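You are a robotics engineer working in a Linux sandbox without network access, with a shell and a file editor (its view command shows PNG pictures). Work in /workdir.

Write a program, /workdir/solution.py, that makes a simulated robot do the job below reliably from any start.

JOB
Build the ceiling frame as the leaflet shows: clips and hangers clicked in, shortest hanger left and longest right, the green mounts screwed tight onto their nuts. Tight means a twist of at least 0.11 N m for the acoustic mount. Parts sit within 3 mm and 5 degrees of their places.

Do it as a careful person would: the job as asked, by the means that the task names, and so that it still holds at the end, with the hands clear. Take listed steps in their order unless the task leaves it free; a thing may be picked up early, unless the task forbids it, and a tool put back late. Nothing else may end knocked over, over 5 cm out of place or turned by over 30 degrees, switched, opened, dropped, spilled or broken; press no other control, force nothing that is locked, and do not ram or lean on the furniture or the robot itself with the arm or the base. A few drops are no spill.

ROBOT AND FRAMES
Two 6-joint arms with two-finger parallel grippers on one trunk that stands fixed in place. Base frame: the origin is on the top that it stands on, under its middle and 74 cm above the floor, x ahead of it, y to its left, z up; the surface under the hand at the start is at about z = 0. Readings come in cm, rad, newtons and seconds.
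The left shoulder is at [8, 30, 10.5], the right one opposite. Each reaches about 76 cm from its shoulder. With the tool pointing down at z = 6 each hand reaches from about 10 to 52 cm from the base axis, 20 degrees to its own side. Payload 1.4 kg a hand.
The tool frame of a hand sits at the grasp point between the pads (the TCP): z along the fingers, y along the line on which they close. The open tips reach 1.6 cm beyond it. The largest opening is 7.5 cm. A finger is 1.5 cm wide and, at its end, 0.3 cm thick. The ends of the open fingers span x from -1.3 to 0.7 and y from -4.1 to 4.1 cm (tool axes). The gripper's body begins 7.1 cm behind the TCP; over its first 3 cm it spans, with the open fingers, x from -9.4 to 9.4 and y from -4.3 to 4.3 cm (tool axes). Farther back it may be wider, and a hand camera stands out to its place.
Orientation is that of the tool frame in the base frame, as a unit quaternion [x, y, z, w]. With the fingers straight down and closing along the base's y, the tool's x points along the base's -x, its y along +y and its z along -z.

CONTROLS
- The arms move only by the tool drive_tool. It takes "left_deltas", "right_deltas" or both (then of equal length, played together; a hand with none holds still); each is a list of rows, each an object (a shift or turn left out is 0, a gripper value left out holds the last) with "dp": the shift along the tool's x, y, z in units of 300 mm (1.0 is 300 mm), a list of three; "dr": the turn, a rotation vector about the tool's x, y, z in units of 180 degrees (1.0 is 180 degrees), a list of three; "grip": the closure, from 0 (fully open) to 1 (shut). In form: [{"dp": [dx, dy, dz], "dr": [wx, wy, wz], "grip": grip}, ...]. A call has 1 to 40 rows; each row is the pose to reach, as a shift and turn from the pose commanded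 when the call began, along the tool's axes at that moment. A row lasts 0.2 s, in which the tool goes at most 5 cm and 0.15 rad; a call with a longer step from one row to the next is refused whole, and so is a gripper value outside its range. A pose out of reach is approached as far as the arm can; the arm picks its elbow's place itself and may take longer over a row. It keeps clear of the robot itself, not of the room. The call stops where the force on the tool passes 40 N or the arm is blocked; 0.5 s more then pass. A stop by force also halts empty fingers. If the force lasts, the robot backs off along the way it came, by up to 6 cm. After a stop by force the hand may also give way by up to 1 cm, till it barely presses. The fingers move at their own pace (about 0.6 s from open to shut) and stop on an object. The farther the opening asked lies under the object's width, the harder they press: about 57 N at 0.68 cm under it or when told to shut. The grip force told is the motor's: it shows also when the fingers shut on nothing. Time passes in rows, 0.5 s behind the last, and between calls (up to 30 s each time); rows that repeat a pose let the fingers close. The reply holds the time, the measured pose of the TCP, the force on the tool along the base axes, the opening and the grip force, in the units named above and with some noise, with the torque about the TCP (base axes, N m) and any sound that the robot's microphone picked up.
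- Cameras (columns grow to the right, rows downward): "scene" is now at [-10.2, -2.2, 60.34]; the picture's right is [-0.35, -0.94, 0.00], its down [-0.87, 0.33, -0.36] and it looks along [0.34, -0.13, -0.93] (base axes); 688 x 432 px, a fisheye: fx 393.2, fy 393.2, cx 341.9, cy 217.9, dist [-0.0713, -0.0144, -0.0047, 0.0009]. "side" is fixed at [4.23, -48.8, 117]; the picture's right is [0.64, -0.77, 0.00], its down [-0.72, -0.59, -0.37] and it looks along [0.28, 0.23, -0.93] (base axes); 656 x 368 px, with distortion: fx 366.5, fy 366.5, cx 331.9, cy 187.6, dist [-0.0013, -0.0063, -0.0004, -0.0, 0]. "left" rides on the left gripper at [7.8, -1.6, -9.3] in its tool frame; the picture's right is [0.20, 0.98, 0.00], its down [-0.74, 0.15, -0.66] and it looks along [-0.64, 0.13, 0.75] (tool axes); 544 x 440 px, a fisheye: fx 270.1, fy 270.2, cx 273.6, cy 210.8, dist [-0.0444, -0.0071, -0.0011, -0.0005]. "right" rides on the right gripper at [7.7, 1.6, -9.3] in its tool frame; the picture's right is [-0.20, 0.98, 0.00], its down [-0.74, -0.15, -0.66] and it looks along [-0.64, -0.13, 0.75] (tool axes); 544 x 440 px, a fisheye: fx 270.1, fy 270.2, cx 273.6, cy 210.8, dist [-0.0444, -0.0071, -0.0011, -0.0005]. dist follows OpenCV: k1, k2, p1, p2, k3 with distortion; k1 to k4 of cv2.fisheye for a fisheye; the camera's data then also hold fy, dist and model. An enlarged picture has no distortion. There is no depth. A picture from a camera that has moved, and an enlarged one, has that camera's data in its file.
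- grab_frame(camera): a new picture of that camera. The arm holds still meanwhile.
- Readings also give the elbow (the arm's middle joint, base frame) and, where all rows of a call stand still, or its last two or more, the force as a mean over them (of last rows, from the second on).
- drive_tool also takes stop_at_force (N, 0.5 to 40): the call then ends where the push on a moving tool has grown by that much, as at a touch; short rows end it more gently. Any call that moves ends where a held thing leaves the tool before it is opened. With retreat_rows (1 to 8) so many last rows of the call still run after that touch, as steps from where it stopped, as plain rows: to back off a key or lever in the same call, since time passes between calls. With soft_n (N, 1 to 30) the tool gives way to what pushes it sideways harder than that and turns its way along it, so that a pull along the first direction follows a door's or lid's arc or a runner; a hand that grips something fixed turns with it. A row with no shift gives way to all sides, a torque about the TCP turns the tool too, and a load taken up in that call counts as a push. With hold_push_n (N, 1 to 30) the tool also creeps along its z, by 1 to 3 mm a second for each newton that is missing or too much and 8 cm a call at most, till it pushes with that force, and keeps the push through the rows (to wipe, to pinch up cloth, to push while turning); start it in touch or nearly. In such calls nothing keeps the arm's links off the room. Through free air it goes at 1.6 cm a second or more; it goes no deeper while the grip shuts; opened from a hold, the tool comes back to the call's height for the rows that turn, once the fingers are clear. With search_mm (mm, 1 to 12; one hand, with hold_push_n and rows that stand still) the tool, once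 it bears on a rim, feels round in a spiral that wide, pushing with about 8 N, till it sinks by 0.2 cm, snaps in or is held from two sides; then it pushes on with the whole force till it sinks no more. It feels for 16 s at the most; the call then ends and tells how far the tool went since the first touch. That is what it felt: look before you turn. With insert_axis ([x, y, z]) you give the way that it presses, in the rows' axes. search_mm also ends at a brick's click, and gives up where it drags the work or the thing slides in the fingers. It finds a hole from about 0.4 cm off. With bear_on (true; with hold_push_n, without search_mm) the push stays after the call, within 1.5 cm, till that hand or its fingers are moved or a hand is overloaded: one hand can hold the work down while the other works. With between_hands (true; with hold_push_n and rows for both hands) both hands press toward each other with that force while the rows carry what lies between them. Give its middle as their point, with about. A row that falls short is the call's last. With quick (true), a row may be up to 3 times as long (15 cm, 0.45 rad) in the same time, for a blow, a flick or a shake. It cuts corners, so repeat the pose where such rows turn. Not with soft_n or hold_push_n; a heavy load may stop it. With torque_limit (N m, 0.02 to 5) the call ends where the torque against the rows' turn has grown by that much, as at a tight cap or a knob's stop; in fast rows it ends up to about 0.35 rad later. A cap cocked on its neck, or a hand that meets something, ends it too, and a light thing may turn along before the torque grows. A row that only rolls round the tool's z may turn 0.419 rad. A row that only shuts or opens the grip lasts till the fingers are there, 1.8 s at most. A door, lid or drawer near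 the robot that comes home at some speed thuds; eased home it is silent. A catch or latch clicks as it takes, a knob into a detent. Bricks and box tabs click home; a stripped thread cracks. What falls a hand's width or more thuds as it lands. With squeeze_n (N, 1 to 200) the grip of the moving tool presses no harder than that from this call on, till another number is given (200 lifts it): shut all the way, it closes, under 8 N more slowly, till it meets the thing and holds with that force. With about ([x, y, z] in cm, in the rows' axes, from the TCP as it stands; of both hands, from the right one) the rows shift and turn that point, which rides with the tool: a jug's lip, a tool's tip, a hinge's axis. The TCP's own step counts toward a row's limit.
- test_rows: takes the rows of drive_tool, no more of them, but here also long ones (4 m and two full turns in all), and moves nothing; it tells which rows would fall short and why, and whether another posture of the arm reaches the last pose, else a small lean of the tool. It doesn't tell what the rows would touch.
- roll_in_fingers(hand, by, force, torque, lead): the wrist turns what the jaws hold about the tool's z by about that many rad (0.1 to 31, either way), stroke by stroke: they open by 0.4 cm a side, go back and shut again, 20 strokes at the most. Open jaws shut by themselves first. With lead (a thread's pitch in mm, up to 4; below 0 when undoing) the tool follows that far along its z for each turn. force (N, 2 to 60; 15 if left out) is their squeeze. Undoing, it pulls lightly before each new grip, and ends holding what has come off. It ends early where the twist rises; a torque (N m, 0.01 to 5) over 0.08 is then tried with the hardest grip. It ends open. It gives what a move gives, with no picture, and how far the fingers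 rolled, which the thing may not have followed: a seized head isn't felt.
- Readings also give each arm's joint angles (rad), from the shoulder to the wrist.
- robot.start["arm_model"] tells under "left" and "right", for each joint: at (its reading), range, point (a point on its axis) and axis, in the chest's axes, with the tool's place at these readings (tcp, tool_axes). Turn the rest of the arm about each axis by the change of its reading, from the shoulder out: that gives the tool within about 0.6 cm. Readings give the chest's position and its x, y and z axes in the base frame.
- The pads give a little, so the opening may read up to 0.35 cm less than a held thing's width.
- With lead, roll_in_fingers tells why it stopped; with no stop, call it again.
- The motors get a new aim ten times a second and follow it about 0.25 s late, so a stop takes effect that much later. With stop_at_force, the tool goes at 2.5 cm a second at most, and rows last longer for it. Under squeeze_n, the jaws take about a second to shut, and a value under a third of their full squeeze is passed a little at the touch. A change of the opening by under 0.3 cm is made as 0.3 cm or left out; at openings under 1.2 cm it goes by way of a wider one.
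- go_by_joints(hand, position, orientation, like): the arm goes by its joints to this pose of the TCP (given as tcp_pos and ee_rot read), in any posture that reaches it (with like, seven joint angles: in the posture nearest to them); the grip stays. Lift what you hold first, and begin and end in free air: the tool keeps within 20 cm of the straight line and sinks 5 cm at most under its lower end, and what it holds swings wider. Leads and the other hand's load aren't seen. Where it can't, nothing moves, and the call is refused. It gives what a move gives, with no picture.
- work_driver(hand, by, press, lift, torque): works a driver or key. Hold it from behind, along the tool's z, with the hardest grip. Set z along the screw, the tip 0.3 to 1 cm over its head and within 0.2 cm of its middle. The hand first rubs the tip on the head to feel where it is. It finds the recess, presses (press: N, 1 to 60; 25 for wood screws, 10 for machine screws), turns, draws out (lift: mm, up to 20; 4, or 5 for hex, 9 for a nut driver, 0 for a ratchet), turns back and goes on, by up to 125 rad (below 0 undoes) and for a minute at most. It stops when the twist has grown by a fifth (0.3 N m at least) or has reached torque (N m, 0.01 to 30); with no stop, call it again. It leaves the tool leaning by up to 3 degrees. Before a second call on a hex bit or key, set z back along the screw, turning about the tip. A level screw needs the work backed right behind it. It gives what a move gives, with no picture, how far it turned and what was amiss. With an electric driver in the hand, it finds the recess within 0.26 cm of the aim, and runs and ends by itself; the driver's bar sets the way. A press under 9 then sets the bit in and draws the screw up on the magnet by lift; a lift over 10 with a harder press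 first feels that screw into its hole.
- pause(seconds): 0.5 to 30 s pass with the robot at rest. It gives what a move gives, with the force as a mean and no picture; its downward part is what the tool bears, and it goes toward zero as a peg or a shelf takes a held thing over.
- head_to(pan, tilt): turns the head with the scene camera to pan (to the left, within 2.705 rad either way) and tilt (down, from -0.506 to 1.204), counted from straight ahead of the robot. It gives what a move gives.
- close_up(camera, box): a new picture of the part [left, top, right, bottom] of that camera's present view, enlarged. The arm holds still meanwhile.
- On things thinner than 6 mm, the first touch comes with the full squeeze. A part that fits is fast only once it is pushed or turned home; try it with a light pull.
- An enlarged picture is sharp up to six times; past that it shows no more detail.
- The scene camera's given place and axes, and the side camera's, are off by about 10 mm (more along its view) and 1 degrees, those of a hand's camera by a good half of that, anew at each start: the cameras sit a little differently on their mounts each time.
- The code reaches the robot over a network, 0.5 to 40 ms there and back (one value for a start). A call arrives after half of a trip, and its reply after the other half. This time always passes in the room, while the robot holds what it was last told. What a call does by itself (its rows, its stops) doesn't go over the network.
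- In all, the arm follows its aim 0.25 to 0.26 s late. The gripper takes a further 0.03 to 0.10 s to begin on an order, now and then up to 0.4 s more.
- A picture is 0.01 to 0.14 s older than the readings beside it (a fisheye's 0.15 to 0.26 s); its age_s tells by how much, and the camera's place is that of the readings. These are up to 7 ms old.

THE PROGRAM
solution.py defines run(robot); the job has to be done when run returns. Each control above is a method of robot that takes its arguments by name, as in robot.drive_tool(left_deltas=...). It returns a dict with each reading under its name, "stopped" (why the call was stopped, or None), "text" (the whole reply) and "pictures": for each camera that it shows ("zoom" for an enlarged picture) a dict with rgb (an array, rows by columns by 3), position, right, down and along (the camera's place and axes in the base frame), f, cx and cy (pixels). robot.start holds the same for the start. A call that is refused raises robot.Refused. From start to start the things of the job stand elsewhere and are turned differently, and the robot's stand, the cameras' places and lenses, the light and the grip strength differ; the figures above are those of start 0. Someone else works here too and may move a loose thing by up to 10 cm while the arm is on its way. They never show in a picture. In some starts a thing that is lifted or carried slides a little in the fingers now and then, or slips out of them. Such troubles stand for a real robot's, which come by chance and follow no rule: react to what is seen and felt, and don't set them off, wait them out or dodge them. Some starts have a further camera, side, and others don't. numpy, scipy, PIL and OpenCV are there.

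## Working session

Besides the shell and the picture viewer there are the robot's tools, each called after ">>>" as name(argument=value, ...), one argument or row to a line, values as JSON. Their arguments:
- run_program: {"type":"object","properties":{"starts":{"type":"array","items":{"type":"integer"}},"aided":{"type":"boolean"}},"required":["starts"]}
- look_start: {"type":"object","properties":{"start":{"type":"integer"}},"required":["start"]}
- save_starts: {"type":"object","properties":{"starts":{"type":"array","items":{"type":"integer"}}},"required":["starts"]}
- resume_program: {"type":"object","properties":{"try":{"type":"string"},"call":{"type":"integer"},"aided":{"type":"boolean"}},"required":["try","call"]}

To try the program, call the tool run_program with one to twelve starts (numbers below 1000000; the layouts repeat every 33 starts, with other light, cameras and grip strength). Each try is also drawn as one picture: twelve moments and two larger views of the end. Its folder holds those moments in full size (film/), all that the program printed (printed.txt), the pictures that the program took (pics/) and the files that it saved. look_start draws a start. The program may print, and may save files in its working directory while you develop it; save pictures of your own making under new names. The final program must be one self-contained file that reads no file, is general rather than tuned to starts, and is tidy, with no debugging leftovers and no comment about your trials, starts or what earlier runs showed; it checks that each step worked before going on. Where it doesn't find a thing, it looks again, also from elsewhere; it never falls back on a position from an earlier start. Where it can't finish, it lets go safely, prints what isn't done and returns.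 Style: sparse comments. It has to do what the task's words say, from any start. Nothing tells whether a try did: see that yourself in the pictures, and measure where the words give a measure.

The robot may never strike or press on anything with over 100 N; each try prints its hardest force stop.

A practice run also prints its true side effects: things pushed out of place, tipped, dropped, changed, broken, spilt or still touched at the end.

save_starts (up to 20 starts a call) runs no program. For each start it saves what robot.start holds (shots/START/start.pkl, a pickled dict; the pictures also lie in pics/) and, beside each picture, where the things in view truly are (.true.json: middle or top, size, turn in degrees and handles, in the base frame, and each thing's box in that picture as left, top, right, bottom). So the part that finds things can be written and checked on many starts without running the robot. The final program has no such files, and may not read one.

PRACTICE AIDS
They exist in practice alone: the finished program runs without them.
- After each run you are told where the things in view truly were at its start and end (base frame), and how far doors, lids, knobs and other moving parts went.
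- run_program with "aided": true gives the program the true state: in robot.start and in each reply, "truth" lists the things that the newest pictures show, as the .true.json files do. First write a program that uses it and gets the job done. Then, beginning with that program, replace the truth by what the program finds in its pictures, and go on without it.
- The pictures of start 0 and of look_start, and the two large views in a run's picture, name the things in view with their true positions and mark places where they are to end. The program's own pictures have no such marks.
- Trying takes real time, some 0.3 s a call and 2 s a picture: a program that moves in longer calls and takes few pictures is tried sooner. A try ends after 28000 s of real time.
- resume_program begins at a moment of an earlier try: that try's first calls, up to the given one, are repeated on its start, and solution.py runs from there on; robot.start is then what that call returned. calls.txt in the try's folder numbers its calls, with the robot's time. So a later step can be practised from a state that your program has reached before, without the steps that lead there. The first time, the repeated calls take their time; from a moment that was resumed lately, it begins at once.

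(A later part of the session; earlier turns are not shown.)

```bash
cd /workdir && ls && wc -l src/*.py dev/*.py && cat src/00_geometry.py src/10_models.py
```

```text
dev
exp
out
pics
runs
shots
solution.py
src
start0
   172 src/00_geometry.py
   155 src/10_models.py
   189 src/20_vision.py
    90 src/30_kinematics.py
   219 src/40_arm.py
   129 src/50_table.py
   124 src/60_planning.py
   137 src/70_job.py
     6 dev/build.py
    34 dev/cad.py
    28 dev/cad_board.py
    18 dev/cad_board2.py
    30 dev/cad_f.py
    21 dev/cad_f2.py
    25 dev/cad_f3.py
    49 dev/cad_parts.py
    17 dev/cal1.py
    33 dev/cal2.py
    23 dev/cal3.py
    46 dev/debug.py
    12 dev/env.py
    12 dev/fits.py
   218 dev/geo0.py
    17 dev/leaf.py
    17 dev/mont.py
    15 dev/rect_f.py
    47 dev/t_survey.py
    26 dev/u.py
  1909 total
"""Builds the ceiling frame: channels, clips, hangers and mounts, in the leaflet's order.

Lengths are in cm. Poses are 4x4 matrices; twists are (shift, rotation vector).
"""
import itertools

import cv2
import numpy as np
from scipy.spatial.transform import Rotation

DEG = np.pi / 180


class Trouble(Exception):
    """A step did not work."""


# ---------------------------------------------------------------- geometry

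def shift(x=0.0, y=0.0, z=0.0):
    T = np.eye(4)
    T[:3, 3] = x, y, z
    return T


def turn(axis, angle):
    """Rotation about x, y or z by an angle, or by an array of angles."""
    i = 'xyz'.index(axis)
    j, k = (i + 1) % 3, (i + 2) % 3
    T = np.zeros(np.shape(angle) + (4, 4))
    T[..., i, i] = T[..., 3, 3] = 1
    T[..., j, j] = T[..., k, k] = np.cos(angle)
    T[..., k, j] = np.sin(angle)
    T[..., j, k] = -T[..., k, j]
    return T


def inv(T):
    out = np.zeros_like(T)
    out[..., :3, :3] = np.swapaxes(T[..., :3, :3], -1, -2)
    out[..., :3, 3:] = -out[..., :3, :3] @ T[..., :3, 3:]
    out[..., 3, 3] = 1
    return out


def apply(T, points):
    return np.asarray(points) @ np.swapaxes(T[..., :3, :3], -1, -2) + T[..., None, :3, 3]


def twist(x):
    x = np.asarray(x, float)
    T = np.zeros(x.shape[:-1] + (4, 4))
    T[..., :3, :3] = Rotation.from_rotvec(x[..., 3:]).as_matrix()
    T[..., :3, 3] = x[..., :3]
    T[..., 3, 3] = 1
    return T


def untwist(T):
    return np.concatenate([T[..., :3, 3], Rotation.from_matrix(T[..., :3, :3]).as_rotvec()], -1)


def adjoint(T):
    """Takes a small twist in the frame T to the frame that T is given in."""
    R = T[:3, :3]
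    return np.block([[R, np.cross(T[:3, 3], R.T).T], [np.zeros((3, 3)), R]])


def moved(cov, T):
    A = adjoint(T)
    return A @ cov @ A.T


def spread(shifts, degrees):
    """Covariance of a twist."""
    return np.diag(np.r_[np.broadcast_to(shifts, 3), np.broadcast_to(degrees, 3) * DEG] ** 2)


def gap(A, B):
    """Distance and angle (degrees) between two poses."""
    x = untwist(inv(A) @ B)
    return np.linalg.norm(x[..., :3], axis=-1), np.linalg.norm(x[..., 3:], axis=-1) / DEG


def heading(T):
    return np.arctan2(T[1, 0] - T[0, 1], T[0, 0] + T[1, 1])


def flat(x, y, yaw):
    return shift(x, y) @ turn('z', yaw)


def rectangle(x0, x1, y0, y1, z, inset=0.0):
    x0, x1 = min(x0, x1) + inset, max(x0, x1) - inset
    y0, y1 = min(y0, y1) + inset, max(y0, y1) - inset
    return np.array([(x0, y0, z), (x1, y0, z), (x1, y1, z), (x0, y1, z)])


def circle(r, z, n=24):
    a = np.arange(n) * 2 * np.pi / n
    return np.c_[r * np.cos(a), r * np.sin(a), np.full(n, z)]


def box(x0, x1, y0, y1, z0, z1):
    return np.array([rectangle(x0, x1, y0, y1, z0), rectangle(x0, x1, y0, y1, z1)])


def cylinder(r, z0, z1, n=24):
    return np.array([circle(r, z0, n), circle(r, z1, n)])


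class Shape:
    """A body made of convex solids, each a stack of rings of corners."""

    def __init__(self, solids):
        self.solids = solids
        starts, ends, faces1, faces2, planes = [], [], [], [], []
        for S in solids:
            rings, n, _ = S.shape
            nxt = np.roll(S, -1, 1)
            sides = np.cross(nxt[1:] - S[:-1], S[1:] - nxt[:-1]).reshape(-1, 3)
            caps = [np.cross(S[i] - S[i].mean(0), nxt[i] - S[i].mean(0)).sum(0) for i in (0, -1)]
            normals = np.vstack([sides, caps])
            at = np.vstack([S[:-1].reshape(-1, 3), S[0, 0], S[-1, 0]])
            normals /= np.linalg.norm(normals, axis=1, keepdims=True)
            normals *= np.sign(((at - S.mean((0, 1))) * normals).sum(1))[:, None]
            planes.append(np.c_[normals, (normals * at).sum(1)])
            sides = normals[:-2].reshape(rings - 1, n, 3)
            bands = np.concatenate([np.tile(normals[-2], (1, n, 1)), sides, np.tile(normals[-1], (1, n, 1))])
            starts += [S, S[:-1]]
            ends += [nxt, S[1:]]
            faces1 += [bands[:-1], sides]
            faces2 += [bands[1:], np.roll(sides, 1, 1)]
        self.starts, self.ends, self.faces1, self.faces2 = (
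            np.vstack([a.reshape(-1, 3) for a in group]) for group in (starts, ends, faces1, faces2))
        self.smooth = (self.faces1 * self.faces2).sum(1) > 0.93
        self.planes = np.vstack(planes)
        self.first = np.cumsum([0] + [len(p) for p in planes[:-1]])
        self.low, self.high = self.starts.min(0), self.starts.max(0)
        self.middle = (self.low + self.high) / 2
        self.radius = np.linalg.norm(self.high - self.middle)

    def placed(self, T):
        return [apply(T, S) for S in self.solids]

    def hides(self, eye, points, slack=0.0):
        """Which points lie behind the body, grown by slack, as seen from eye."""
        rays = points - eye
        length = np.linalg.norm(rays, axis=1)
        hidden = np.linalg.norm(np.cross(rays, self.middle - eye), axis=1) < (self.radius + slack) * length
        if hidden.any():
            rate = (self.planes[:, :3] @ rays[hidden].T).astype('f4') + np.float32(1e-9)
            t = (self.planes[:, 3:] - self.planes[:, :3] @ eye[:, None] + slack - 0.004).astype('f4') / rate
            enter = np.maximum.reduceat(np.where(rate < 0, t, 0), self.first)
            leave = np.minimum.reduceat(np.where(rate < 0, 9, t), self.first)
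            hidden[hidden] = (enter < np.minimum(leave, 1 - 0.03 / length[hidden])).any(0)
        return hidden

    def edge_points(self, eye, step):
        """Edge numbers and fractions along them of points that face eye, about step rad apart."""
        sight = eye - (self.starts + self.ends) / 2
        far = np.linalg.norm(sight, axis=1)
        sight /= far[:, None]
        c1, c2 = (self.faces1 * sight).sum(1), (self.faces2 * sight).sum(1)
        shown = np.where(self.smooth, c1 * c2 < 0, np.maximum(c1, c2) > 0.05)
        n = np.linalg.norm(np.cross(self.ends - self.starts, sight), axis=1) / far / step
        n = np.where(shown & (n > 0.3), np.clip(n, 1, 150), 0).astype(int)
        edge = np.repeat(np.arange(len(n)), n)
        return edge, (np.arange(len(edge)) - np.repeat(np.cumsum(n) - n, n) + 0.5) / n[edge]

    def at(self, edge, fraction):
        return self.starts[edge] + fraction[:, None] * (self.ends[edge] - self.starts[edge])
# ---------------------------------------------------------------- the things

SIDES = (1, -1)
ROWS = (10.5, 0.0, -10.5)
COLUMNS = (7.2, -7.2)
DOWN = turn('y', np.pi)


def jig_shape():
    def block(x0, x1, y0, y1, top):
        return np.array([rectangle(x0, x1, y0, y1, 1.2), rectangle(x0, x1, y0, y1, top - 0.3),
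                         rectangle(x0, x1, y0, y1, top, 0.3)])

    def pocket(end, top):
        return Shape([block(end, end + 1.34, -3.71, 3.71, top)]
                     + [block(end - 1.26, end, 2.41 * s, 3.71 * s, top) for s in SIDES])

    solids = [box(-13.5, 13.5, -17, 17, 0, 1.2)]
    for s in SIDES:
        for y in ROWS:
            solids += pocket(11.56, 4.1).placed(flat(0, y, (1 - s) * np.pi / 2))
        for x in COLUMNS:
            solids += pocket(15.06, 2.3).placed(flat(x, 0, s * np.pi / 2))
        solids += [cylinder(0.37, 1.2, 1.22, 16) + [12.3 * s, 15.8 * t, 0] for t in SIDES]
    return Shape(solids)


def channel_shape(length, tabs):
    a = length / 2
    solids = [box(-a, a, -2.35, 2.35, 0, 0.08)]
    for s in SIDES:
        solids += [box(-a, a, 2.27 * s, 2.35 * s, 0.08, 1.72), box(-a, a, 1.75 * s, 2.35 * s, 1.72, 1.8)]
        if tabs:
            solids.append(np.array([rectangle(x * s, 1.68 * s, -1.2, 1.2, z)
                                    for x, z in ((1.35, 0.08), (1.35, 0.45), (1.6, 0.75))]))
    return Shape(solids)


def clip_shape():
    solids = [box(-2.7, 2.7, -2.11, 2.11, 2.84, 3.07), cylinder(0.36, 3.07, 3.09, 16)]
    for s in SIDES:
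        solids.append(box(2.45 * s, 2.7 * s, -2.11, 2.11, 1.1, 2.84))
        solids.append(np.array([rectangle(2.45 * s, 2.7 * s, -y, y, z)
                                for y, z in ((1.27, 0), (1.715, 0.42), (1.715, 1.1))]))
    return Shape(solids)


def hanger_shape(length):
    return Shape([np.array([rectangle(-1.3, 1.3, -1.7, 1.7, 0, 0.3), rectangle(-1.3, 1.3, -1.7, 1.7, 0.35)]),
                  box(-1.3, 1.3, 1.46, 1.7, 0.35, 2.87), box(-1.3, 1.3, -1.46, -1.7, 0.35, 2.87),
                  box(-1.3, 1.3, -1.7, 1.7, 2.87, 3.13), cylinder(0.575, 3.13, 3.63, 6),
                  cylinder(0.575, length - 1.5, length - 1, 6),
                  np.array([circle(0.29, 3.63), circle(0.29, length - 0.12), circle(0.2, length)])])


def mount_shape():
    return Shape([cylinder(1.58, 0, 0.3), cylinder(1.45, 0.3, 2.7), cylinder(1.9, 2.7, 3.0),
                  cylinder(0.38, 3.0, 3.02, 16)])


def finger_shape(opening):
    def ring(z, thick, side):
        u = (1.6 - z) / 6.4
        back, inner = -0.7 - 5.8 * u, -0.05 + 0.36 * u
        corners = ((0.6, inner), (back, inner), (back, (inner + thick) / 2), (0.6, thick))
        return [(x, side * (opening / 2 + y), z) for x, y in corners]

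    levels = ((1.6, 0.27), (-1.02, 0.736), (-4.8, 2.33))
    return Shape([np.array([ring(*a, s), ring(*b, s)]) for s in SIDES for a, b in zip(levels, levels[1:])])


def hand_balls(opening, side):
    """The gripper and its camera as balls (x, y, z, radius) in the tool frame."""
    rows = [(1.45, 0.16, (0.45, -0.6)), (0.4, 0.27, (0.35, -1.55)), (-1.0, 0.4, (0.25, -1.3, -2.7)),
            (-2.8, 0.8, (-0.2, -2.2, -4.0)), (-5.0, 1.25, (-0.6, -3.2, -5.8)), (-5.8, 1.2, (-8.3,))]
    return np.array([(x, s * (opening / 2 + r), z, r) for z, r, xs in rows for x in xs for s in SIDES]
                    + [(x, y, -8.6, 2.0) for x in (-1.2, -7.6) for y in (-3.2, 0, 3.2)]
                    + [(-4.4, 0, -12, 3.6), (3.5, -0.8 * side, -12.5, 1.6), (8.4, -1.7 * side, -9.8, 2.3)])


def pinches(point, width, headings, leans, depth=0.0, final=range(-90, 91)):
    """Grasps with the middle of the fingertips depth past point; a positive lean lowers the camera."""
    return [(shift(*point) @ turn('z', h * DEG) @ turn('y', -lean * DEG) @ DOWN @ shift(z=depth - 1.6),
             width, lean in final) for h in headings for lean in leans]


def seen_from(tilt, grasps):
    """Grasps given for a part that is turned by tilt, in the part's own frame."""
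    return [(inv(tilt) @ pose, width, False) for pose, width, _ in grasps]


class Kind:
    """A sort of part: its shape, how it rests on the table, its turns that look alike, its grasps."""

    def __init__(self, name, shape, tilts, symmetry, grasps, boxes=None):
        self.name, self.shape = name, shape
        self.rests = [self.rest(tilt) for tilt in tilts]
        self.alike = turn('z', np.arange(symmetry) * 2 * np.pi / symmetry)
        self.grasps, self.widths, self.final = map(np.array, zip(*grasps))
        self.boxes = np.array(boxes or [(shape.low, shape.high)], float)
        self.family = [self]
        balls = []
        for low, high in self.boxes:
            r = min((high - low).min() / 2, 1.0)
            grid = [np.linspace(a + r, b - r, int(np.ceil((b - a - 2 * r) / 2.5)) + 1) for a, b in zip(low, high)]
            balls += [(*p, r) for p in itertools.product(*grid)]
        self.balls = np.array(balls)

    def rest(self, tilt):
        """The pose in which the part, turned so, lies on the table with its middle over the origin."""
        middle = apply(tilt, [self.shape.middle])[0]
        return shift(-middle[0], -middle[1], -apply(tilt, self.shape.starts)[:, 2].min()) @ tilt


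def channel_kind(name, length):
    grasps = [g for lean in range(-24, 41, 8)
              for g in pinches((0, 0, 0.5 + 0.6 * abs(np.sin(lean * DEG))), 4.7, (0, 180), [lean])]
    return Kind(name, channel_shape(length, length < 25), [UPRIGHT], 2, grasps)


def clip_kind():
    grasps = pinches((0, 0, 2.1), 5.4, (90, 270), range(-30, 43, 6), 0.5)
    grasps += pinches((0, 0, 2.95), 4.2, (0, 180), range(-30, 49, 6), 0.7, final=())
    return Kind('clip', clip_shape(), [UPRIGHT], 2, grasps)


def hanger_kind(name, length, droop, hold, width):
    grasps = pinches((0, 0, length - 1.25), 1.0, (0, 180), range(-30, 43, 6), 0.6)
    grasps += pinches((0, 0, hold), width, (0, 180), range(60, 133, 8), 0.4, final=())
    grasps += pinches((0, 0, 1.7), 3.4, (0, 180), range(-134, -45, 11), 0.4, final=())
    boxes = [((-1.3, -1.7, 0), (1.3, 1.7, 3.13)), ((-0.5, -0.5, 3.13), (0.5, 0.5, length))]
    return Kind(name, hanger_shape(length), [turn('y', (90 + droop) * DEG), UPRIGHT], 2, grasps, boxes)


def mount_kind():
    grasps = pinches((0, 0, 2.85), 3.8, range(0, 360, 15), (0, 8, 16, 24, 32, 40, 48), 0.8, final=range(35))
    return Kind('mount', mount_shape(), [UPRIGHT], 24, grasps)


UPRIGHT = np.eye(4)
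LONG, SHORT = channel_kind('long channel', 30), channel_kind('short channel', 23)
CLIP, MOUNT = clip_kind(), mount_kind()
HANGERS = [hanger_kind('short hanger', 7.5, 0, 6.25, 1.0), hanger_kind('medium hanger', 9.5, 0, 8.25, 1.0),
           hanger_kind('long hanger', 11.5, 6, 7.0, 0.58)]
LONG.family = SHORT.family = [LONG, SHORT]
HANGERS[0].family = HANGERS[1].family = HANGERS[2].family = HANGERS
JIG = jig_shape()
LEAFLET = Shape([box(0, 0.3, -21.15, 21.15, 0, 30.2)])

# The places in the jig's frame, step by step
STEPS = [[(LONG, shift(x, 0, 1.2) @ turn('z', np.pi / 2)) for x in COLUMNS],
         [(SHORT, shift(0, y, 3.0)) for y in ROWS],
         [(CLIP, shift(x, y, 1.9) @ turn('z', np.pi / 2)) for x in COLUMNS for y in ROWS],
         *[[(kind, shift(0, y, 3.08))] for kind, y in zip(HANGERS, ROWS)],
         *[[(MOUNT, shift(0, y, 2.08 + kind.shape.high[2]))] for kind, y in zip(HANGERS, ROWS)]]
```

```bash
cd /workdir && cat src/20_vision.py src/30_kinematics.py
```

```text
# ---------------------------------------------------------------- vision

class View:
    """An undistorted picture. Poses here are those of a body in the camera's frame."""

    def __init__(self, picture):
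        self.rgb = picture['rgb']
        self.f = picture['f']
        self.centre = np.array([picture['cx'], picture['cy']])
        self.given = camera_pose(picture)
        self.log = cv2.GaussianBlur(np.log(self.rgb.astype('f4') + 25), (0, 0), 0.8)
        self.edges = self.field = None

    def pixels(self, Q):
        return Q[..., :2] / np.maximum(Q[..., 2:], 0.1) * self.f + self.centre

    def inside(self, uv, margin=3):
        return ((uv > margin) & (uv < np.array(self.rgb.shape[1::-1]) - 1 - margin)).all(-1)

    def on_plane(self, camera, uv, z):
        rays = np.c_[(uv - self.centre) / self.f, np.ones(len(uv))] @ camera[:3, :3].T
        return camera[:2, 3] + rays[:, :2] * ((z - camera[2, 3]) / np.minimum(rays[:, 2:], -1e-3))

    def edge_pixels(self):
        """Pixels on edges, and the direction across each."""
        if self.edges is None:
            gx, gy = (cv2.Sobel(self.log, cv2.CV_32F, d, 1 - d) / 4 for d in (1, 0))
            a, b, c = (gx * gx).sum(2), (gy * gy).sum(2), (gx * gy).sum(2)
            angle = 0.5 * np.arctan2(2 * c, a - b)
            size = 1000 * np.sqrt(0.5 * (a + b + np.hypot(a - b, 2 * c)))
            found = cv2.Canny((size * np.cos(angle)).astype('i2'), (size * np.sin(angle)).astype('i2'),
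                              50, 90, L2gradient=True)
            v, u = np.nonzero(found)
            self.edges = np.c_[u, v], angle[v, u]
        return self.edges

    def outline(self, shape, T, cover=(), step=6):
        """The body's visible edge points, their pixels and the picture's direction across them."""
        edge, fraction = shape.edge_points(inv(T)[:3, 3], step / self.f)
        Q = apply(T, shape.at(edge, fraction))
        keep = (Q[:, 2] > 1) & self.inside(self.pixels(Q))
        for other, place, slack in list(cover) + [(shape, T, 0)]:
            back = inv(place)
            keep[keep] = ~other.hides(back[:3, 3], apply(back, Q[keep]), slack)
        edge, fraction = edge[keep], fraction[keep]
        uv = self.pixels(Q[keep])
        along = self.pixels(apply(T, shape.at(edge, fraction + 1e-3))) - uv
        along /= np.linalg.norm(along, axis=1, keepdims=True) + 1e-12
        return shape.at(edge, fraction), uv, along[:, ::-1] * [1, -1]

    def crossings(self, uv, across, reach):
        """Offsets and weights of the strongest edges along short lines through uv."""
        steps = np.arange(-reach - 2, reach + 3)
        profile = 0
        for side in (-2, 0, 2):
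            at = ((uv + side * across[:, ::-1] * [1, -1])[:, None] + steps[:, None] * across[:, None]).astype('f4')
            profile += cv2.remap(self.log, at[..., 0], at[..., 1], cv2.INTER_LINEAR,
                                 borderMode=cv2.BORDER_REPLICATE) / 3
        slope = np.linalg.norm(profile[:, 2:] - profile[:, :-2], axis=2)
        a, b, c = slope[:, :-2], slope[:, 1:-1], slope[:, 2:]
        strength = np.where((b >= a) & (b > c), b, 0)
        offset = steps[2:-2] + 0.5 * (a - c) / np.minimum(a - 2 * b + c, -1e-6)
        best = np.argsort(-strength, 1)[:, :6]
        strength = np.take_along_axis(strength, best, 1)
        return np.take_along_axis(offset, best, 1), (strength / (strength + 0.08)) ** 2

    def fit(self, shape, prior, cov, cover=(), start=None, reach=8):
        """Draws the body's edges onto the picture's, given its likely pose and the spread of that."""
        T = prior if start is None else start
        stiffness = np.linalg.inv(cov)
        for reach in (reach, max(reach // 2, 4), 3):
            points, uv, across = self.outline(shape, T, cover)
            if len(points) < 12:
                return Fit(prior, np.zeros((6, 6)), 0.0, 0, 0.0)
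            offsets, strengths = self.crossings(uv, across, reach)
            for width in np.geomspace(reach / 2, max(reach / 6, 0.8), 6):
                Q = apply(T, points)
                errors = offsets - ((self.pixels(Q) - uv) * across).sum(1)[:, None]
                votes = strengths * np.exp(-0.5 * (errors / width) ** 2)
                total = votes.sum(1)
                weight = total / (total + 0.15) * np.minimum(2 * total, 1)
                error = (votes * errors).sum(1) / (total + 1e-9)
                g = np.c_[across, -(across * Q[:, :2]).sum(1) / Q[:, 2]] * (self.f / Q[:, 2:]) @ T[:3, :3]
                J = np.c_[g, np.cross(points, g)]
                weighted = J.T * weight / max(1.2, width) ** 2
                away = untwist(inv(prior) @ T)
                T = T @ twist(np.linalg.solve(weighted @ J + stiffness, weighted @ error - stiffness @ away))
        return Fit(T, weighted @ J, weight.mean(), len(points), np.sqrt(away @ stiffness @ away))

    def search(self, shape, prior, cov, cover=(), seed=0):
        """Tries many poses round the likely one and keeps that whose edges lie best."""
        points, _, across = self.outline(shape, prior, cover)
        if len(points) < 12:
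            return prior
        if self.field is None:
            uv, angle = self.edge_pixels()
            self.field = edge_distances(uv[:, ::-1], angle, self.rgb.shape[:2])
        random = np.random.default_rng(seed)
        some = random.permutation(len(points))[:200]
        points = points[some].astype('f4')
        sector = sector_of(np.arctan2(across[some, 1], across[some, 0]))
        root = np.linalg.cholesky(cov).T
        tries = random.normal(size=(2000, 6))
        for width, keep, jitter in ((8, 80, .4), (6, 50, .25), (4, 30, .15), (3, 20, .08), (2, 1, 0)):
            uv = self.pixels(apply((prior @ twist(tries @ root)).astype('f4'), points))
            u, v = np.clip(uv + 0.5, 0, np.array(self.rgb.shape[1::-1]) - 1).astype(int).transpose(2, 0, 1)
            score = np.where(self.inside(uv, 0), np.exp(-self.field[sector, v, u] / width), 0.25).mean(1)
            tries = tries[np.argsort(0.002 * (tries ** 2).sum(1) - score)[:keep]]
            tries = np.vstack([tries, np.repeat(tries, 800 // keep, 0)
                               + jitter * random.normal(size=(800 // keep * keep, 6))])
        return prior @ twist(tries[0] @ root)

    def locate(self, shape, prior, cov, cover=(), searches=2):
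        starts = [prior] + [self.search(shape, prior, cov, cover, seed) for seed in range(searches)]
        fits = [self.fit(shape, prior, cov, cover, start) for start in starts]
        return max(fits, key=lambda fit: fit.score - 0.002 * fit.surprise ** 2)


class Fit:
    def __init__(self, pose, information, score, count, surprise):
        self.pose, self.information = pose, information
        self.score, self.count, self.surprise = score, count, surprise


def camera_pose(picture):
    U, _, V = np.linalg.svd(np.stack([picture['right'], picture['down'], picture['along']], 1))
    T = shift(*picture['position'])
    T[:3, :3] = U @ V
    return T


def sector_of(angle):
    return np.round(angle / np.pi * 12).astype(int) % 12


def edge_distances(cells, angle, size):
    """For each of twelve directions, the distance from each cell to an edge that runs so."""
    layers = []
    for k in range(12):
        near = np.abs((angle - k * np.pi / 12 + np.pi / 2) % np.pi - np.pi / 2) < 14 * DEG
        empty = np.ones(size, 'u1')
        empty[tuple(cells[near].T)] = 0
        layers.append(np.minimum(cv2.distanceTransform(empty, cv2.DIST_L2, 3), 99))
    return np.array(layers)


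class Scan:
    """Slides the outlines of bodies, as seen from above, over a picture of the table."""
    CELL = 0.25

    def __init__(self, view, camera, area):
        self.view, self.camera = view, camera
        self.corner = np.array(area[::2], float)
        self.size = ((np.array(area[1::2]) - self.corner) / self.CELL).astype(int)
        self.levels = {}

    def level(self, z):
        if z not in self.levels:
            uv, angle = self.view.edge_pixels()
            at = self.view.on_plane(self.camera, uv, z)
            along = self.view.on_plane(self.camera, uv + np.c_[-np.sin(angle), np.cos(angle)], z) - at
            cells = np.round((at - self.corner) / self.CELL).astype(int)
            keep = ((cells >= 0) & (cells < self.size)).all(1)
            far = edge_distances(cells[keep], np.arctan2(along[keep, 1], along[keep, 0]), self.size)
            near = np.exp(-0.5 * (far * self.CELL / 0.3) ** 2)
            self.levels[z] = near * (1 - 0.5 * np.roll(near, 6, 0))
        return self.levels[z]

    def best(self, shape, yaws, count):
        """The likeliest poses on the table of a shape that stands over the origin."""
        eye = np.array([0, 0, 300.0])
        edge, fraction = shape.edge_points(eye, shape.radius / 8 / 300)
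        points, along = shape.at(edge, fraction), (shape.ends - shape.starts)[edge]
        keep = ~shape.hides(eye, points) & (np.abs(along[:, 2]) < 0.3 * np.linalg.norm(along, axis=1))
        some = np.random.default_rng(0).permutation(np.flatnonzero(keep))[:90]
        points, direction = points[some], np.arctan2(along[some, 1], along[some, 0])
        layers = [self.level(round(z / 0.3) * 0.3) for z in points[:, 2]]
        best, best_yaw = np.zeros(self.size, 'f4'), np.zeros(self.size, 'f4')
        for yaw in yaws:
            total = np.zeros(self.size, 'f4')
            cells = np.round(apply(turn('z', yaw), points)[:, :2] / self.CELL).astype(int)
            for (i, j), layer, sector in zip(cells, layers, sector_of(direction + yaw)):
                total[max(-i, 0):-i if i > 0 else None, max(-j, 0):-j if j > 0 else None] += layer[
                    sector, max(i, 0):i if i < 0 else None, max(j, 0):j if j < 0 else None]
            best_yaw[total > best] = yaw
            best = np.maximum(best, total)
        peaks = np.argwhere((best >= cv2.dilate(best, np.ones((11, 11)))) & (best > 0.25 * len(points)))
        peaks = sorted(map(tuple, peaks), key=lambda cell: -best[cell])[:count]
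        return [flat(*(self.corner + np.array(cell) * self.CELL), best_yaw[cell]) for cell in peaks]
# ---------------------------------------------------------------- kinematics

JOINT_AXES = 'zyyyxz'
LINKS = [shift(2, 0, 10.5), shift(z=26.4), shift(z=25.22), shift(z=7.41), shift(), shift(4.39, 0, 16.62)]
LOW = np.array([-2.5, -1.53, 0.1, -1.29, -1.53, -2.055])
HIGH = np.array([2.5, 2.05, 2.8, 1.776, 1.53, 2.055])


def chain(base, q):
    """The frame behind each joint, and last the tool's."""
    frames, T = [], base
    for i, axis in enumerate(JOINT_AXES):
        frames.append(T @ turn(axis, q[..., i]))
        T = frames[-1] @ LINKS[i]
    return frames + [T]


def joints(base, tool):
    """Joint angles for tool poses; the elbow's angle is 0 where they are too far."""
    W = inv(base) @ tool @ inv(LINKS[5])
    x, y, z = np.moveaxis(W[..., :3, 3], -1, 0)
    swing = np.arctan2(y, x)
    W = turn('z', -swing) @ W
    pitch = np.arctan2(W[..., 0, 2], W[..., 2, 2]) % (2 * np.pi)
    lean = -np.arcsin(np.clip(W[..., 1, 2], -1, 1))
    roll = np.arctan2(W[..., 1, 0], W[..., 1, 1])
    out, up = np.hypot(x, y) - 2 - 7.41 * np.sin(pitch), z - 10.5 - 7.41 * np.cos(pitch)
    elbow = np.arccos(np.clip((out ** 2 + up ** 2 - 26.4 ** 2 - 25.22 ** 2) / (2 * 26.4 * 25.22), -1, 1))
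    shoulder = np.arctan2(out, up) - np.arctan2(25.22 * np.sin(elbow), 26.4 + 25.22 * np.cos(elbow))
    return np.stack([swing, shoulder, elbow, pitch - shoulder - elbow, lean, roll], -1)


def room_in_joints(q):
    return np.minimum(q - LOW, HIGH - q).min(-1)


def gravity_torques(q):
    frames = chain(np.eye(4), q)
    at = [T[..., :3, 3] for T in frames]
    weights = [(1, 1.4, (at[1] + at[2]) / 2), (2, 1.0, (at[2] + at[3]) / 2), (3, 0.45, at[4]),
               (5, 0.9, apply(frames[6], [[-3, 0, -10]])[..., 0, :])]
    return np.stack([
        sum((frames[j][..., :3, 'xyz'.index(axis)] * np.cross(where - at[j], [0, 0, -0.0981 * mass])).sum(-1)
            for last, mass, where in weights if last >= j)
        for j, axis in enumerate(JOINT_AXES)], -1)


class Calibration:
    """Learns, from where a camera finds itself to be, how it differs from what is read."""

    def __init__(self, model, mean, sigma, noise):
        self.model, self.noise = model, noise
        self.mean, self.stiffness = np.array(mean, float), np.diag(np.asarray(sigma, float) ** -2)
        self.values, self.cov = self.mean.copy(), np.linalg.inv(self.stiffness)
        self.readings, self.poses, self.roots = [], [], []

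    def slopes(self, readings):
        poses = self.model(self.values, readings)
        steps = 1e-5 * np.eye(len(self.values))
        return poses, np.stack([untwist(inv(poses) @ self.model(self.values + s, readings)) / 1e-5 for s in steps], -1)

    def predict(self, reading):
        """The camera's pose, and the covariance of that in its own frame."""
        poses, J = self.slopes(reading[None])
        return poses[0], J[0] @ self.cov @ J[0].T + self.noise

    def fix(self, which, mean, information):
        self.mean[which] = self.values[which] = mean
        self.stiffness[which, which] = information
        self.update()

    def add(self, reading, pose, information):
        information = np.linalg.solve(np.eye(6) + information @ self.noise, information)
        size, axes = np.linalg.eigh((information + information.T) / 2)
        self.readings.append(reading)
        self.poses.append(pose)
        self.roots.append((axes * np.sqrt(np.maximum(size, 0))).T)
        self.update()

    def update(self):
        self.cov = np.linalg.inv(self.stiffness)
        readings, seen, roots = np.array(self.readings), np.array(self.poses), np.array(self.roots)
        for _ in range(2 if self.poses else 0):
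            poses, J = self.slopes(readings)
            error = (roots @ untwist(inv(poses) @ seen)[..., None])[..., 0]
            trust = 1 / (1 + (error ** 2).sum(1) / 25) if len(seen) > 8 else np.ones(len(seen))
            J = roots @ J
            self.cov = np.linalg.inv(np.einsum('n,nia,nib->ab', trust, J, J) + self.stiffness)
            self.values += self.cov @ (np.einsum('n,nia,ni->a', trust, J, error)
                                       - self.stiffness @ (self.values - self.mean))
```

```bash
cd /workdir && cat src/40_arm.py src/50_table.py
```

```text
# ---------------------------------------------------------------- the robot

class Link:
    """Passes calls on to the robot and keeps its last readings."""

    def __init__(self, robot):
        self.robot, self.readings = robot, robot.start

    def __call__(self, name, **arguments):
        try:
            reply = getattr(self.robot, name)(**arguments)
        except self.robot.Refused as refusal:
            raise Trouble(f'{name} was refused: {refusal}')
        if 'left_tcp_pos' in reply:
            self.readings = reply
        return reply

    def picture(self, camera, points, least, most=170):
        """An enlarged picture that takes in points (camera frame), 2 * least to 2 * most pixels wide."""
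        lens = self.robot.start['pictures'][camera]
        points = np.array(points, float)
        off = np.linalg.norm(points[:, :2], axis=1, keepdims=True) + 1e-9
        angle = np.arctan2(off, points[:, 2:])
        size = np.array(lens['rgb'].shape[1::-1])
        uv = points[:, :2] / off * lens['f'] * angle * (1 - 0.05 * angle ** 2) + [lens['cx'], lens['cy']]
        low, high = uv.min(0).clip(0, size), uv.max(0).clip(0, size)
        half = int(np.clip((high - low).max() / 2 + 12, least, most))
        u, v = map(int, np.clip((low + high) / 2, half, size - half))
        reply = self('close_up', camera=camera, box=[u - half, v - half, u + half, v + half])
        return View(reply['pictures']['zoom'])


class Look:
    """A picture, with what is known of where its camera was and of what rides in front of it."""

    def __init__(self, view, calibration, reading, riders=()):
        self.view, self.calibration, self.reading = view, calibration, reading
        self.riders = list(riders)
        self.camera, self.cov = calibration.predict(reading)

    def cover(self, bodies):
        return self.riders + [(shape, inv(self.camera) @ pose, 0.1) for shape, pose in bodies]

    def shows(self, shape, pose, bodies=()):
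        """The share of a body's corners that is in the picture and not covered."""
        Q = apply(inv(self.camera) @ pose, shape.starts)
        free = (Q[:, 2] > 1) & self.view.inside(self.view.pixels(Q))
        for other, place, slack in self.cover(bodies):
            free[free] = ~other.hides(inv(place)[:3, 3], apply(inv(place), Q[free]), slack)
        return free.mean()

    def find(self, shape, pose, doubt, bodies=(), searches=1):
        prior = inv(self.camera) @ pose
        own = moved(self.cov, inv(prior))
        fit = self.view.locate(shape, prior, doubt + own, self.cover(bodies), searches)
        blame = own @ np.linalg.solve(doubt + own, untwist(inv(prior) @ fit.pose))
        fit.world = self.camera @ fit.pose @ twist(-blame)
        return fit

    def learn(self, fit, pose, doubt):
        A = adjoint(inv(fit.pose))
        information = np.linalg.solve(np.eye(6) + fit.information @ doubt, fit.information)
        self.calibration.add(self.reading, pose @ inv(fit.pose), A.T @ information @ A)
        self.camera, self.cov = self.calibration.predict(self.reading)

    def seen(self, fit):
        """The body's pose as this camera's arm has to aim at it."""
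        return self.camera @ fit.pose


class Head:
    def __init__(self, link):
        self.link = link
        sigma = np.r_[1, 1, 1.5, np.full(3, DEG), np.full(3, 0.3), np.full(3, 0.2 * DEG)]
        self.calibration = Calibration(lambda v, given: twist(v[6:]) @ given @ twist(v[:6]),
                                       np.zeros(12), sigma, spread(0.05, 0.05))

    def look_at(self, x, y, half=150):
        tilt = min(1.2, np.arctan2(62, np.hypot(x + 8, y)))
        self.link('head_to', pan=float(np.arctan2(y, x + 8)), tilt=float(tilt))
        return self.zoom([[0, 0, 1]], half, half)

    def zoom(self, points, least=40, most=170):
        view = self.link.picture('scene', points, least, most)
        return Look(view, self.calibration, view.given)


class Arm:
    def __init__(self, link, name):
        self.link, self.name = link, name
        self.side = 1 if name == 'left' else -1
        self.base = shift(6, 30 * self.side)
        self.mount = inv(self.read_tool()) @ camera_pose(link.robot.start['pictures'][name])
        self.held = None
        self.ready = False
        # base shift and tilt, joint offsets, joint sag per N m, camera shift and turn
        mean = np.r_[0, 0, 0, np.r_[0, -0.6, 0, np.zeros(6), 0, 0.05, 0, 0.5, 1.0, 0] * DEG, np.zeros(6)]
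        sigma = np.r_[1.5, 1.5, 0.6, np.r_[0.6, 0.6, 1.5, np.full(6, 2.2), 0.01, 0.06, 0.1, 0.3, 0.5, 0.5] * DEG,
                      0.45, 0.45, 0.9, np.full(3, 0.5 * DEG)]
        self.calibration = Calibration(self.camera_model, mean, sigma, spread(0.05, 0.15))

    def read(self, what):
        return self.link.readings[f'{self.name}_{what}']

    def read_tool(self):
        T = shift(*self.read('tcp_pos'))
        T[:3, :3] = Rotation.from_quat(self.read('ee_rot')).as_matrix()
        return T

    def q(self):
        return joints(self.base, self.read_tool())

    def frames(self, q, values=None):
        """Where the links truly are at the read angles q."""
        v = self.calibration.values if values is None else values
        return chain(self.base @ twist(v[:6]), q + v[6:12] + v[12:18] * gravity_torques(q))

    def camera_model(self, values, q):
        return self.frames(q, values)[-1] @ self.mount @ twist(values[18:])

    def tool(self):
        return self.frames(self.q())[-1]

    def eye(self):
        """The camera's true pose in the tool frame."""
        return self.mount @ twist(self.calibration.values[18:])

    def solve(self, tool):
        """The read angles at which the tool truly has this pose."""
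        v = self.calibration.values
        q = joints(self.base @ twist(v[:6]), tool) - v[6:12]
        return q - v[12:18] * gravity_torques(q)

    def drive(self, poses, opening=None, **options):
        """Plays read poses as rows, counted from where the tool is read to be."""
        origin = self.read_tool()
        for first in range(0, len(poses), 40):
            steps = untwist(inv(origin) @ poses[first:first + 40])
            rows = [{'dp': (x[:3] / 30).tolist(), 'dr': (x[3:] / np.pi).tolist()} for x in steps]
            if opening is not None:
                rows[0]['grip'] = float(np.clip(1 - opening / 7.5, 0, 1))
            reply = self.link('drive_tool', **{f'{self.name}_deltas': rows}, **options)
            if reply['stopped']:
                break
            origin = poses[first:first + 40][-1]
        return reply

    def follow(self, path, step=4.0, opening=None, **options):
        """Moves through read joint angles, step cm a row at most."""
        poses = chain(self.base, between(path, 0.01))[-1]
        distance, angle = gap(poses[:-1], poses[1:])
        run = np.r_[0, np.cumsum(np.maximum(distance / step, angle / min(7.0, 2.5 * step)))]
        marks = np.linspace(0, run[-1], int(run[-1]) + 2)[1:]
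        marks = np.r_[marks[:-1], marks[-1] - 0.3 * marks[0], marks[-1]] if run[-1] > 1 else marks
        q = np.stack([np.interp(marks, run, column) for column in between(path, 0.01).T], 1)
        return self.drive(chain(self.base, q)[-1], opening, **options)

    def reach(self, tool, step=1.5, within=0.05, opening=None, **options):
        """Goes straight to a true pose, and corrects what the soft joints leave."""
        aim = chain(self.base, self.solve(tool))[-1]
        for _ in range(5):
            here = self.read_tool()
            distance, angle = gap(here, aim)
            if distance < within and angle < 8 * within and opening is None:
                break
            rows = int(max(distance / step, angle / (3 * step))) + 1
            poses = here @ twist(np.outer(np.arange(1, rows + 1) / rows, untwist(inv(here) @ aim)))
            if self.drive(poses, opening, **options)['stopped']:
                return False
            opening = None
        return gap(self.read_tool(), aim)[0] < max(0.25, within)

    def grip(self, opening, **options):
        self.drive(np.array([self.read_tool()] * 2), opening, **options)
        return self.read('grip_width')

    def look(self, points, least=100):
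        """A picture of points, given as the arm would aim at them."""
        view = self.link.picture(self.name, apply(inv(self.tool() @ self.eye()), points), least)
        riders = [(finger_shape(self.read('grip_width')), inv(self.eye()), 0.08),
                  (Shape([box(-9.4, 1, -6, 6, -9, -4.8)]), inv(self.eye()), 0)]
        return Look(view, self.calibration, joints(self.base, view.given @ inv(self.mount)), riders)

    def find_fingers(self, earlier):
        """Measures the camera's place on the hand; it counts once two pictures agree."""
        view = self.link.picture(self.name, apply(inv(self.mount), [(0, 4, 2), (0, -4, 2), (0, 0, -2)]), 110)
        prior = spread((0.45, 0.45, 0.9), 0.5)
        fit = view.locate(finger_shape(self.read('grip_width')), inv(self.mount), moved(prior, self.mount), (), 4)
        if fit.score > 0.3:
            for other in earlier:
                if gap(fit.pose, other)[0] < 0.08:
                    A = adjoint(inv(fit.pose))
                    mean = (untwist(inv(fit.pose @ self.mount)) + untwist(inv(other @ self.mount))) / 2
                    self.calibration.fix(slice(18, 24), mean, np.linalg.inv(prior) + A.T @ fit.information @ A)
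                    return True
            earlier.append(fit.pose)
        return False

    def balls(self, q, opening, held=None):
        """Middles and radii of balls that fill the arm from its elbow on, and what it holds."""
        frames = self.frames(q)
        hand = hand_balls(opening, self.side)
        if held:
            hand = np.vstack([hand, np.c_[apply(held.in_hand, held.kind.balls[:, :3]), held.kind.balls[:, 3]]])
        elbow, wrist, end = (frames[i][..., None, :3, 3] for i in (2, 3, 4))
        links = [elbow + (wrist - elbow) * t for t in (0, 0.25, 0.5, 0.75, 1)] + [end]
        return np.concatenate(links + [apply(frames[-1], hand[:, :3])], -2), np.r_[np.full(6, 4.5), hand[:, 3]]

    def silhouette(self):
        frames = self.frames(self.q())
        solids = Shape([cylinder(6, 0, 16, 8)]).placed(self.base)
        for i, length in ((1, 26.4), (2, 25.2), (3, 7.4), (5, 17)):
            solids += Shape([cylinder(5.5, -4, length + 2, 8)]).placed(frames[i])
        return Shape(solids + Shape([box(0, 10, -3.5, 3.5, -14, -8)]).placed(frames[6]))


def between(path, step):
    pieces = [np.linspace(a, b, int(np.abs(b - a).max() / step) + 2)[1:] for a, b in zip(path[:-1], path[1:])]
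    return np.vstack([path[0]] + pieces)
# ---------------------------------------------------------------- what is where

FIXED = spread(0.02, 0.05)


class Part:
    def __init__(self, kind, rest, pose):
        self.kind, self.rest, self.pose = kind, rest, pose
        self.in_hand = None
        self.vague = True

    def doubt(self, far, degrees):
        """Covariance of the pose of a part that is known to rest on the table."""
        return moved(spread((far, far, 0.06), (0.6, 0.8, degrees)), inv(self.rest))

    def lay(self, pose):
        T = pose @ inv(self.rest)
        self.pose = flat(*T[:2, 3], heading(T)) @ self.rest

    def middle(self):
        return apply(self.pose, [self.kind.shape.middle])[0]

    def corners(self, pose=None):
        return apply(self.pose if pose is None else pose,
                     list(itertools.product(*zip(self.kind.shape.low, self.kind.shape.high))))


class Obstacles:
    def __init__(self, boxes):
        """boxes: (pose, low corner, high corner, growth) each."""
        self.back = inv(np.array([T @ shift(*(np.add(low, high) / 2)) for T, low, high, _ in boxes]))
        self.half = np.array([np.subtract(high, low) / 2 + grow for _, low, high, grow in boxes])

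    def distance(self, points):
        """From each point to the nearest box, up to 12 cm."""
        least = np.full(points.shape[:-1], 12.0)
        cloud = points.reshape(-1, 3)
        centre, size = (cloud.min(0) + cloud.max(0)) / 2, np.linalg.norm(np.ptp(cloud, axis=0)) / 2
        for back, half in zip(self.back, self.half):
            if np.linalg.norm(np.maximum(np.abs(apply(back, [centre])) - half, 0)) < size + 12:
                beyond = np.maximum(np.abs(apply(back, points)) - half, 0)
                least = np.minimum(least, np.sqrt((beyond ** 2).sum(-1)))
        return least


class Table:
    def __init__(self):
        self.jig = self.leaflet = None
        self.loose, self.fitted = [], []
        self.frame = JIG

    def fit_in(self, part, place):
        self.loose.remove(part)
        self.fitted.append(part)
        part.place, part.pose = place, self.jig @ place
        self.frame = Shape(self.frame.solids + part.kind.shape.placed(place))

    def bodies(self, but=None):
        """What may hide a loose part."""
        return [(self.frame, self.jig)] + [(p.kind.shape, p.pose) for p in self.loose
                                           if p is not but and p.in_hand is None]

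    def obstacles(self, but=(), arm=None):
        boxes = [(self.jig, S.min((0, 1)), S.max((0, 1)), 0) for S in JIG.solids if np.ptp(S[..., 2]) > 1]
        boxes += [(self.leaflet, (0, -21.2, 0), (16, 21.2, 30.2), 0.8), (shift(-3), (-7, -6, 0), (7, 6, 70), 1)]
        for s in SIDES:
            boxes += [(shift(6, 30 * s), (-4, -4, 0), (4, 4, 15), 0.5),
                      (shift(6, 30 * s), (-4, -10, 0), (4, 10, 0.6), 0.5)]
        for part in self.loose + self.fitted:
            if part not in but and part.in_hand is None:
                grow = 0 if part in self.fitted else 0.5 if part.vague else 0.2
                boxes += [(part.pose, low, high, grow) for low, high in part.kind.boxes]
        if arm:
            boxes += [(shift(*p), (0, 0, 0), (0, 0, 0), r) for p, r in zip(*arm.balls(arm.q(), 7.5)) if r > 1]
        return Obstacles(boxes)

    def on_top(self, points, margin=0.0):
        """Whether points lie over the part of the table that is used, and off the jig and the leaflet."""
        x, y, _ = np.moveaxis(apply(inv(self.jig), points), -1, 0)
        return ((np.asarray(points)[..., 0] > margin - 6) & (x < 38 - margin) & (np.abs(y) < 68 - margin)
                & ((np.abs(y) > 17) | (x < -13.5)))


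def identify(look, part, doubt, bodies, searches):
    """Fits the part and those like it; returns the kind that explains most of the picture, and its fit."""
    fits = {}
    for kind in part.kind.family:
        rest = kind.rests[[r is part.rest for r in part.kind.rests].index(True)]
        pose = part.pose @ inv(part.rest) @ rest
        if kind in HANGERS:
            pose[:2, 3] = part.pose[:2, 3]
        along = 0 if kind is part.kind or kind in HANGERS else 3.5
        fit = max((look.find(kind.shape, pose @ shift(x), doubt, bodies, searches) for x in {0, along, -along}),
                  key=lambda fit: fit.score)
        fits[kind] = fit, rest
    kind = max(fits, key=lambda kind: (fits[kind][0].score - 0.33) * fits[kind][0].count)
    return kind, *fits[kind]


def spot_parts(look, table, kinds, bodies, every_way):
    """Likely parts in a picture, the likeliest first."""
    size = look.view.rgb.shape[0]
    seen = look.view.on_plane(look.camera, np.array(list(itertools.product((0, size), (0, size)))), 0)
    low = np.maximum(seen.min(0), (-8, table.jig[1, 3] - 70))
    high = np.minimum(seen.max(0), table.jig[:2, 3] + (40, 70))
    if (high - low).min() < 20:
        return []
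    scan = Scan(look.view, look.camera, (low[0], high[0], low[1], high[1]))
    found = []
    for kind in kinds:
        for rest in kind.rests[:None if every_way else 1]:
            shape = Shape(kind.shape.placed(rest))
            upright = rest[2, 2] ** 2 > 0.9
            yaws = np.arange(0, 2 * np.pi / (len(kind.alike) if upright else 1), 0.4 / shape.radius)
            for spot in scan.best(shape, yaws, 9 if kind is CLIP else 6):
                part = Part(kind, rest, spot @ rest)
                if table.on_top([part.middle()])[0] and look.shows(kind.shape, part.pose, bodies) > 0.8:
                    fit = look.find(kind.shape, part.pose, part.doubt(0.3, 30 / shape.radius), bodies, 0)
                    part.lay(fit.world)
                    found.append((fit.score, part))
    return [part for score, part in sorted(found, key=lambda pair: -pair[0]) if score > 0.3]


def overlap(a, b):
    def within(a, b):
        points = apply(inv(b.pose) @ a.pose, a.kind.balls[:, :3])[:, None]
        return (np.maximum(b.kind.boxes[:, 0] - points, points - b.kind.boxes[:, 1]).max(-1) < 0.3).any()

    return within(a, b) or within(b, a)
```

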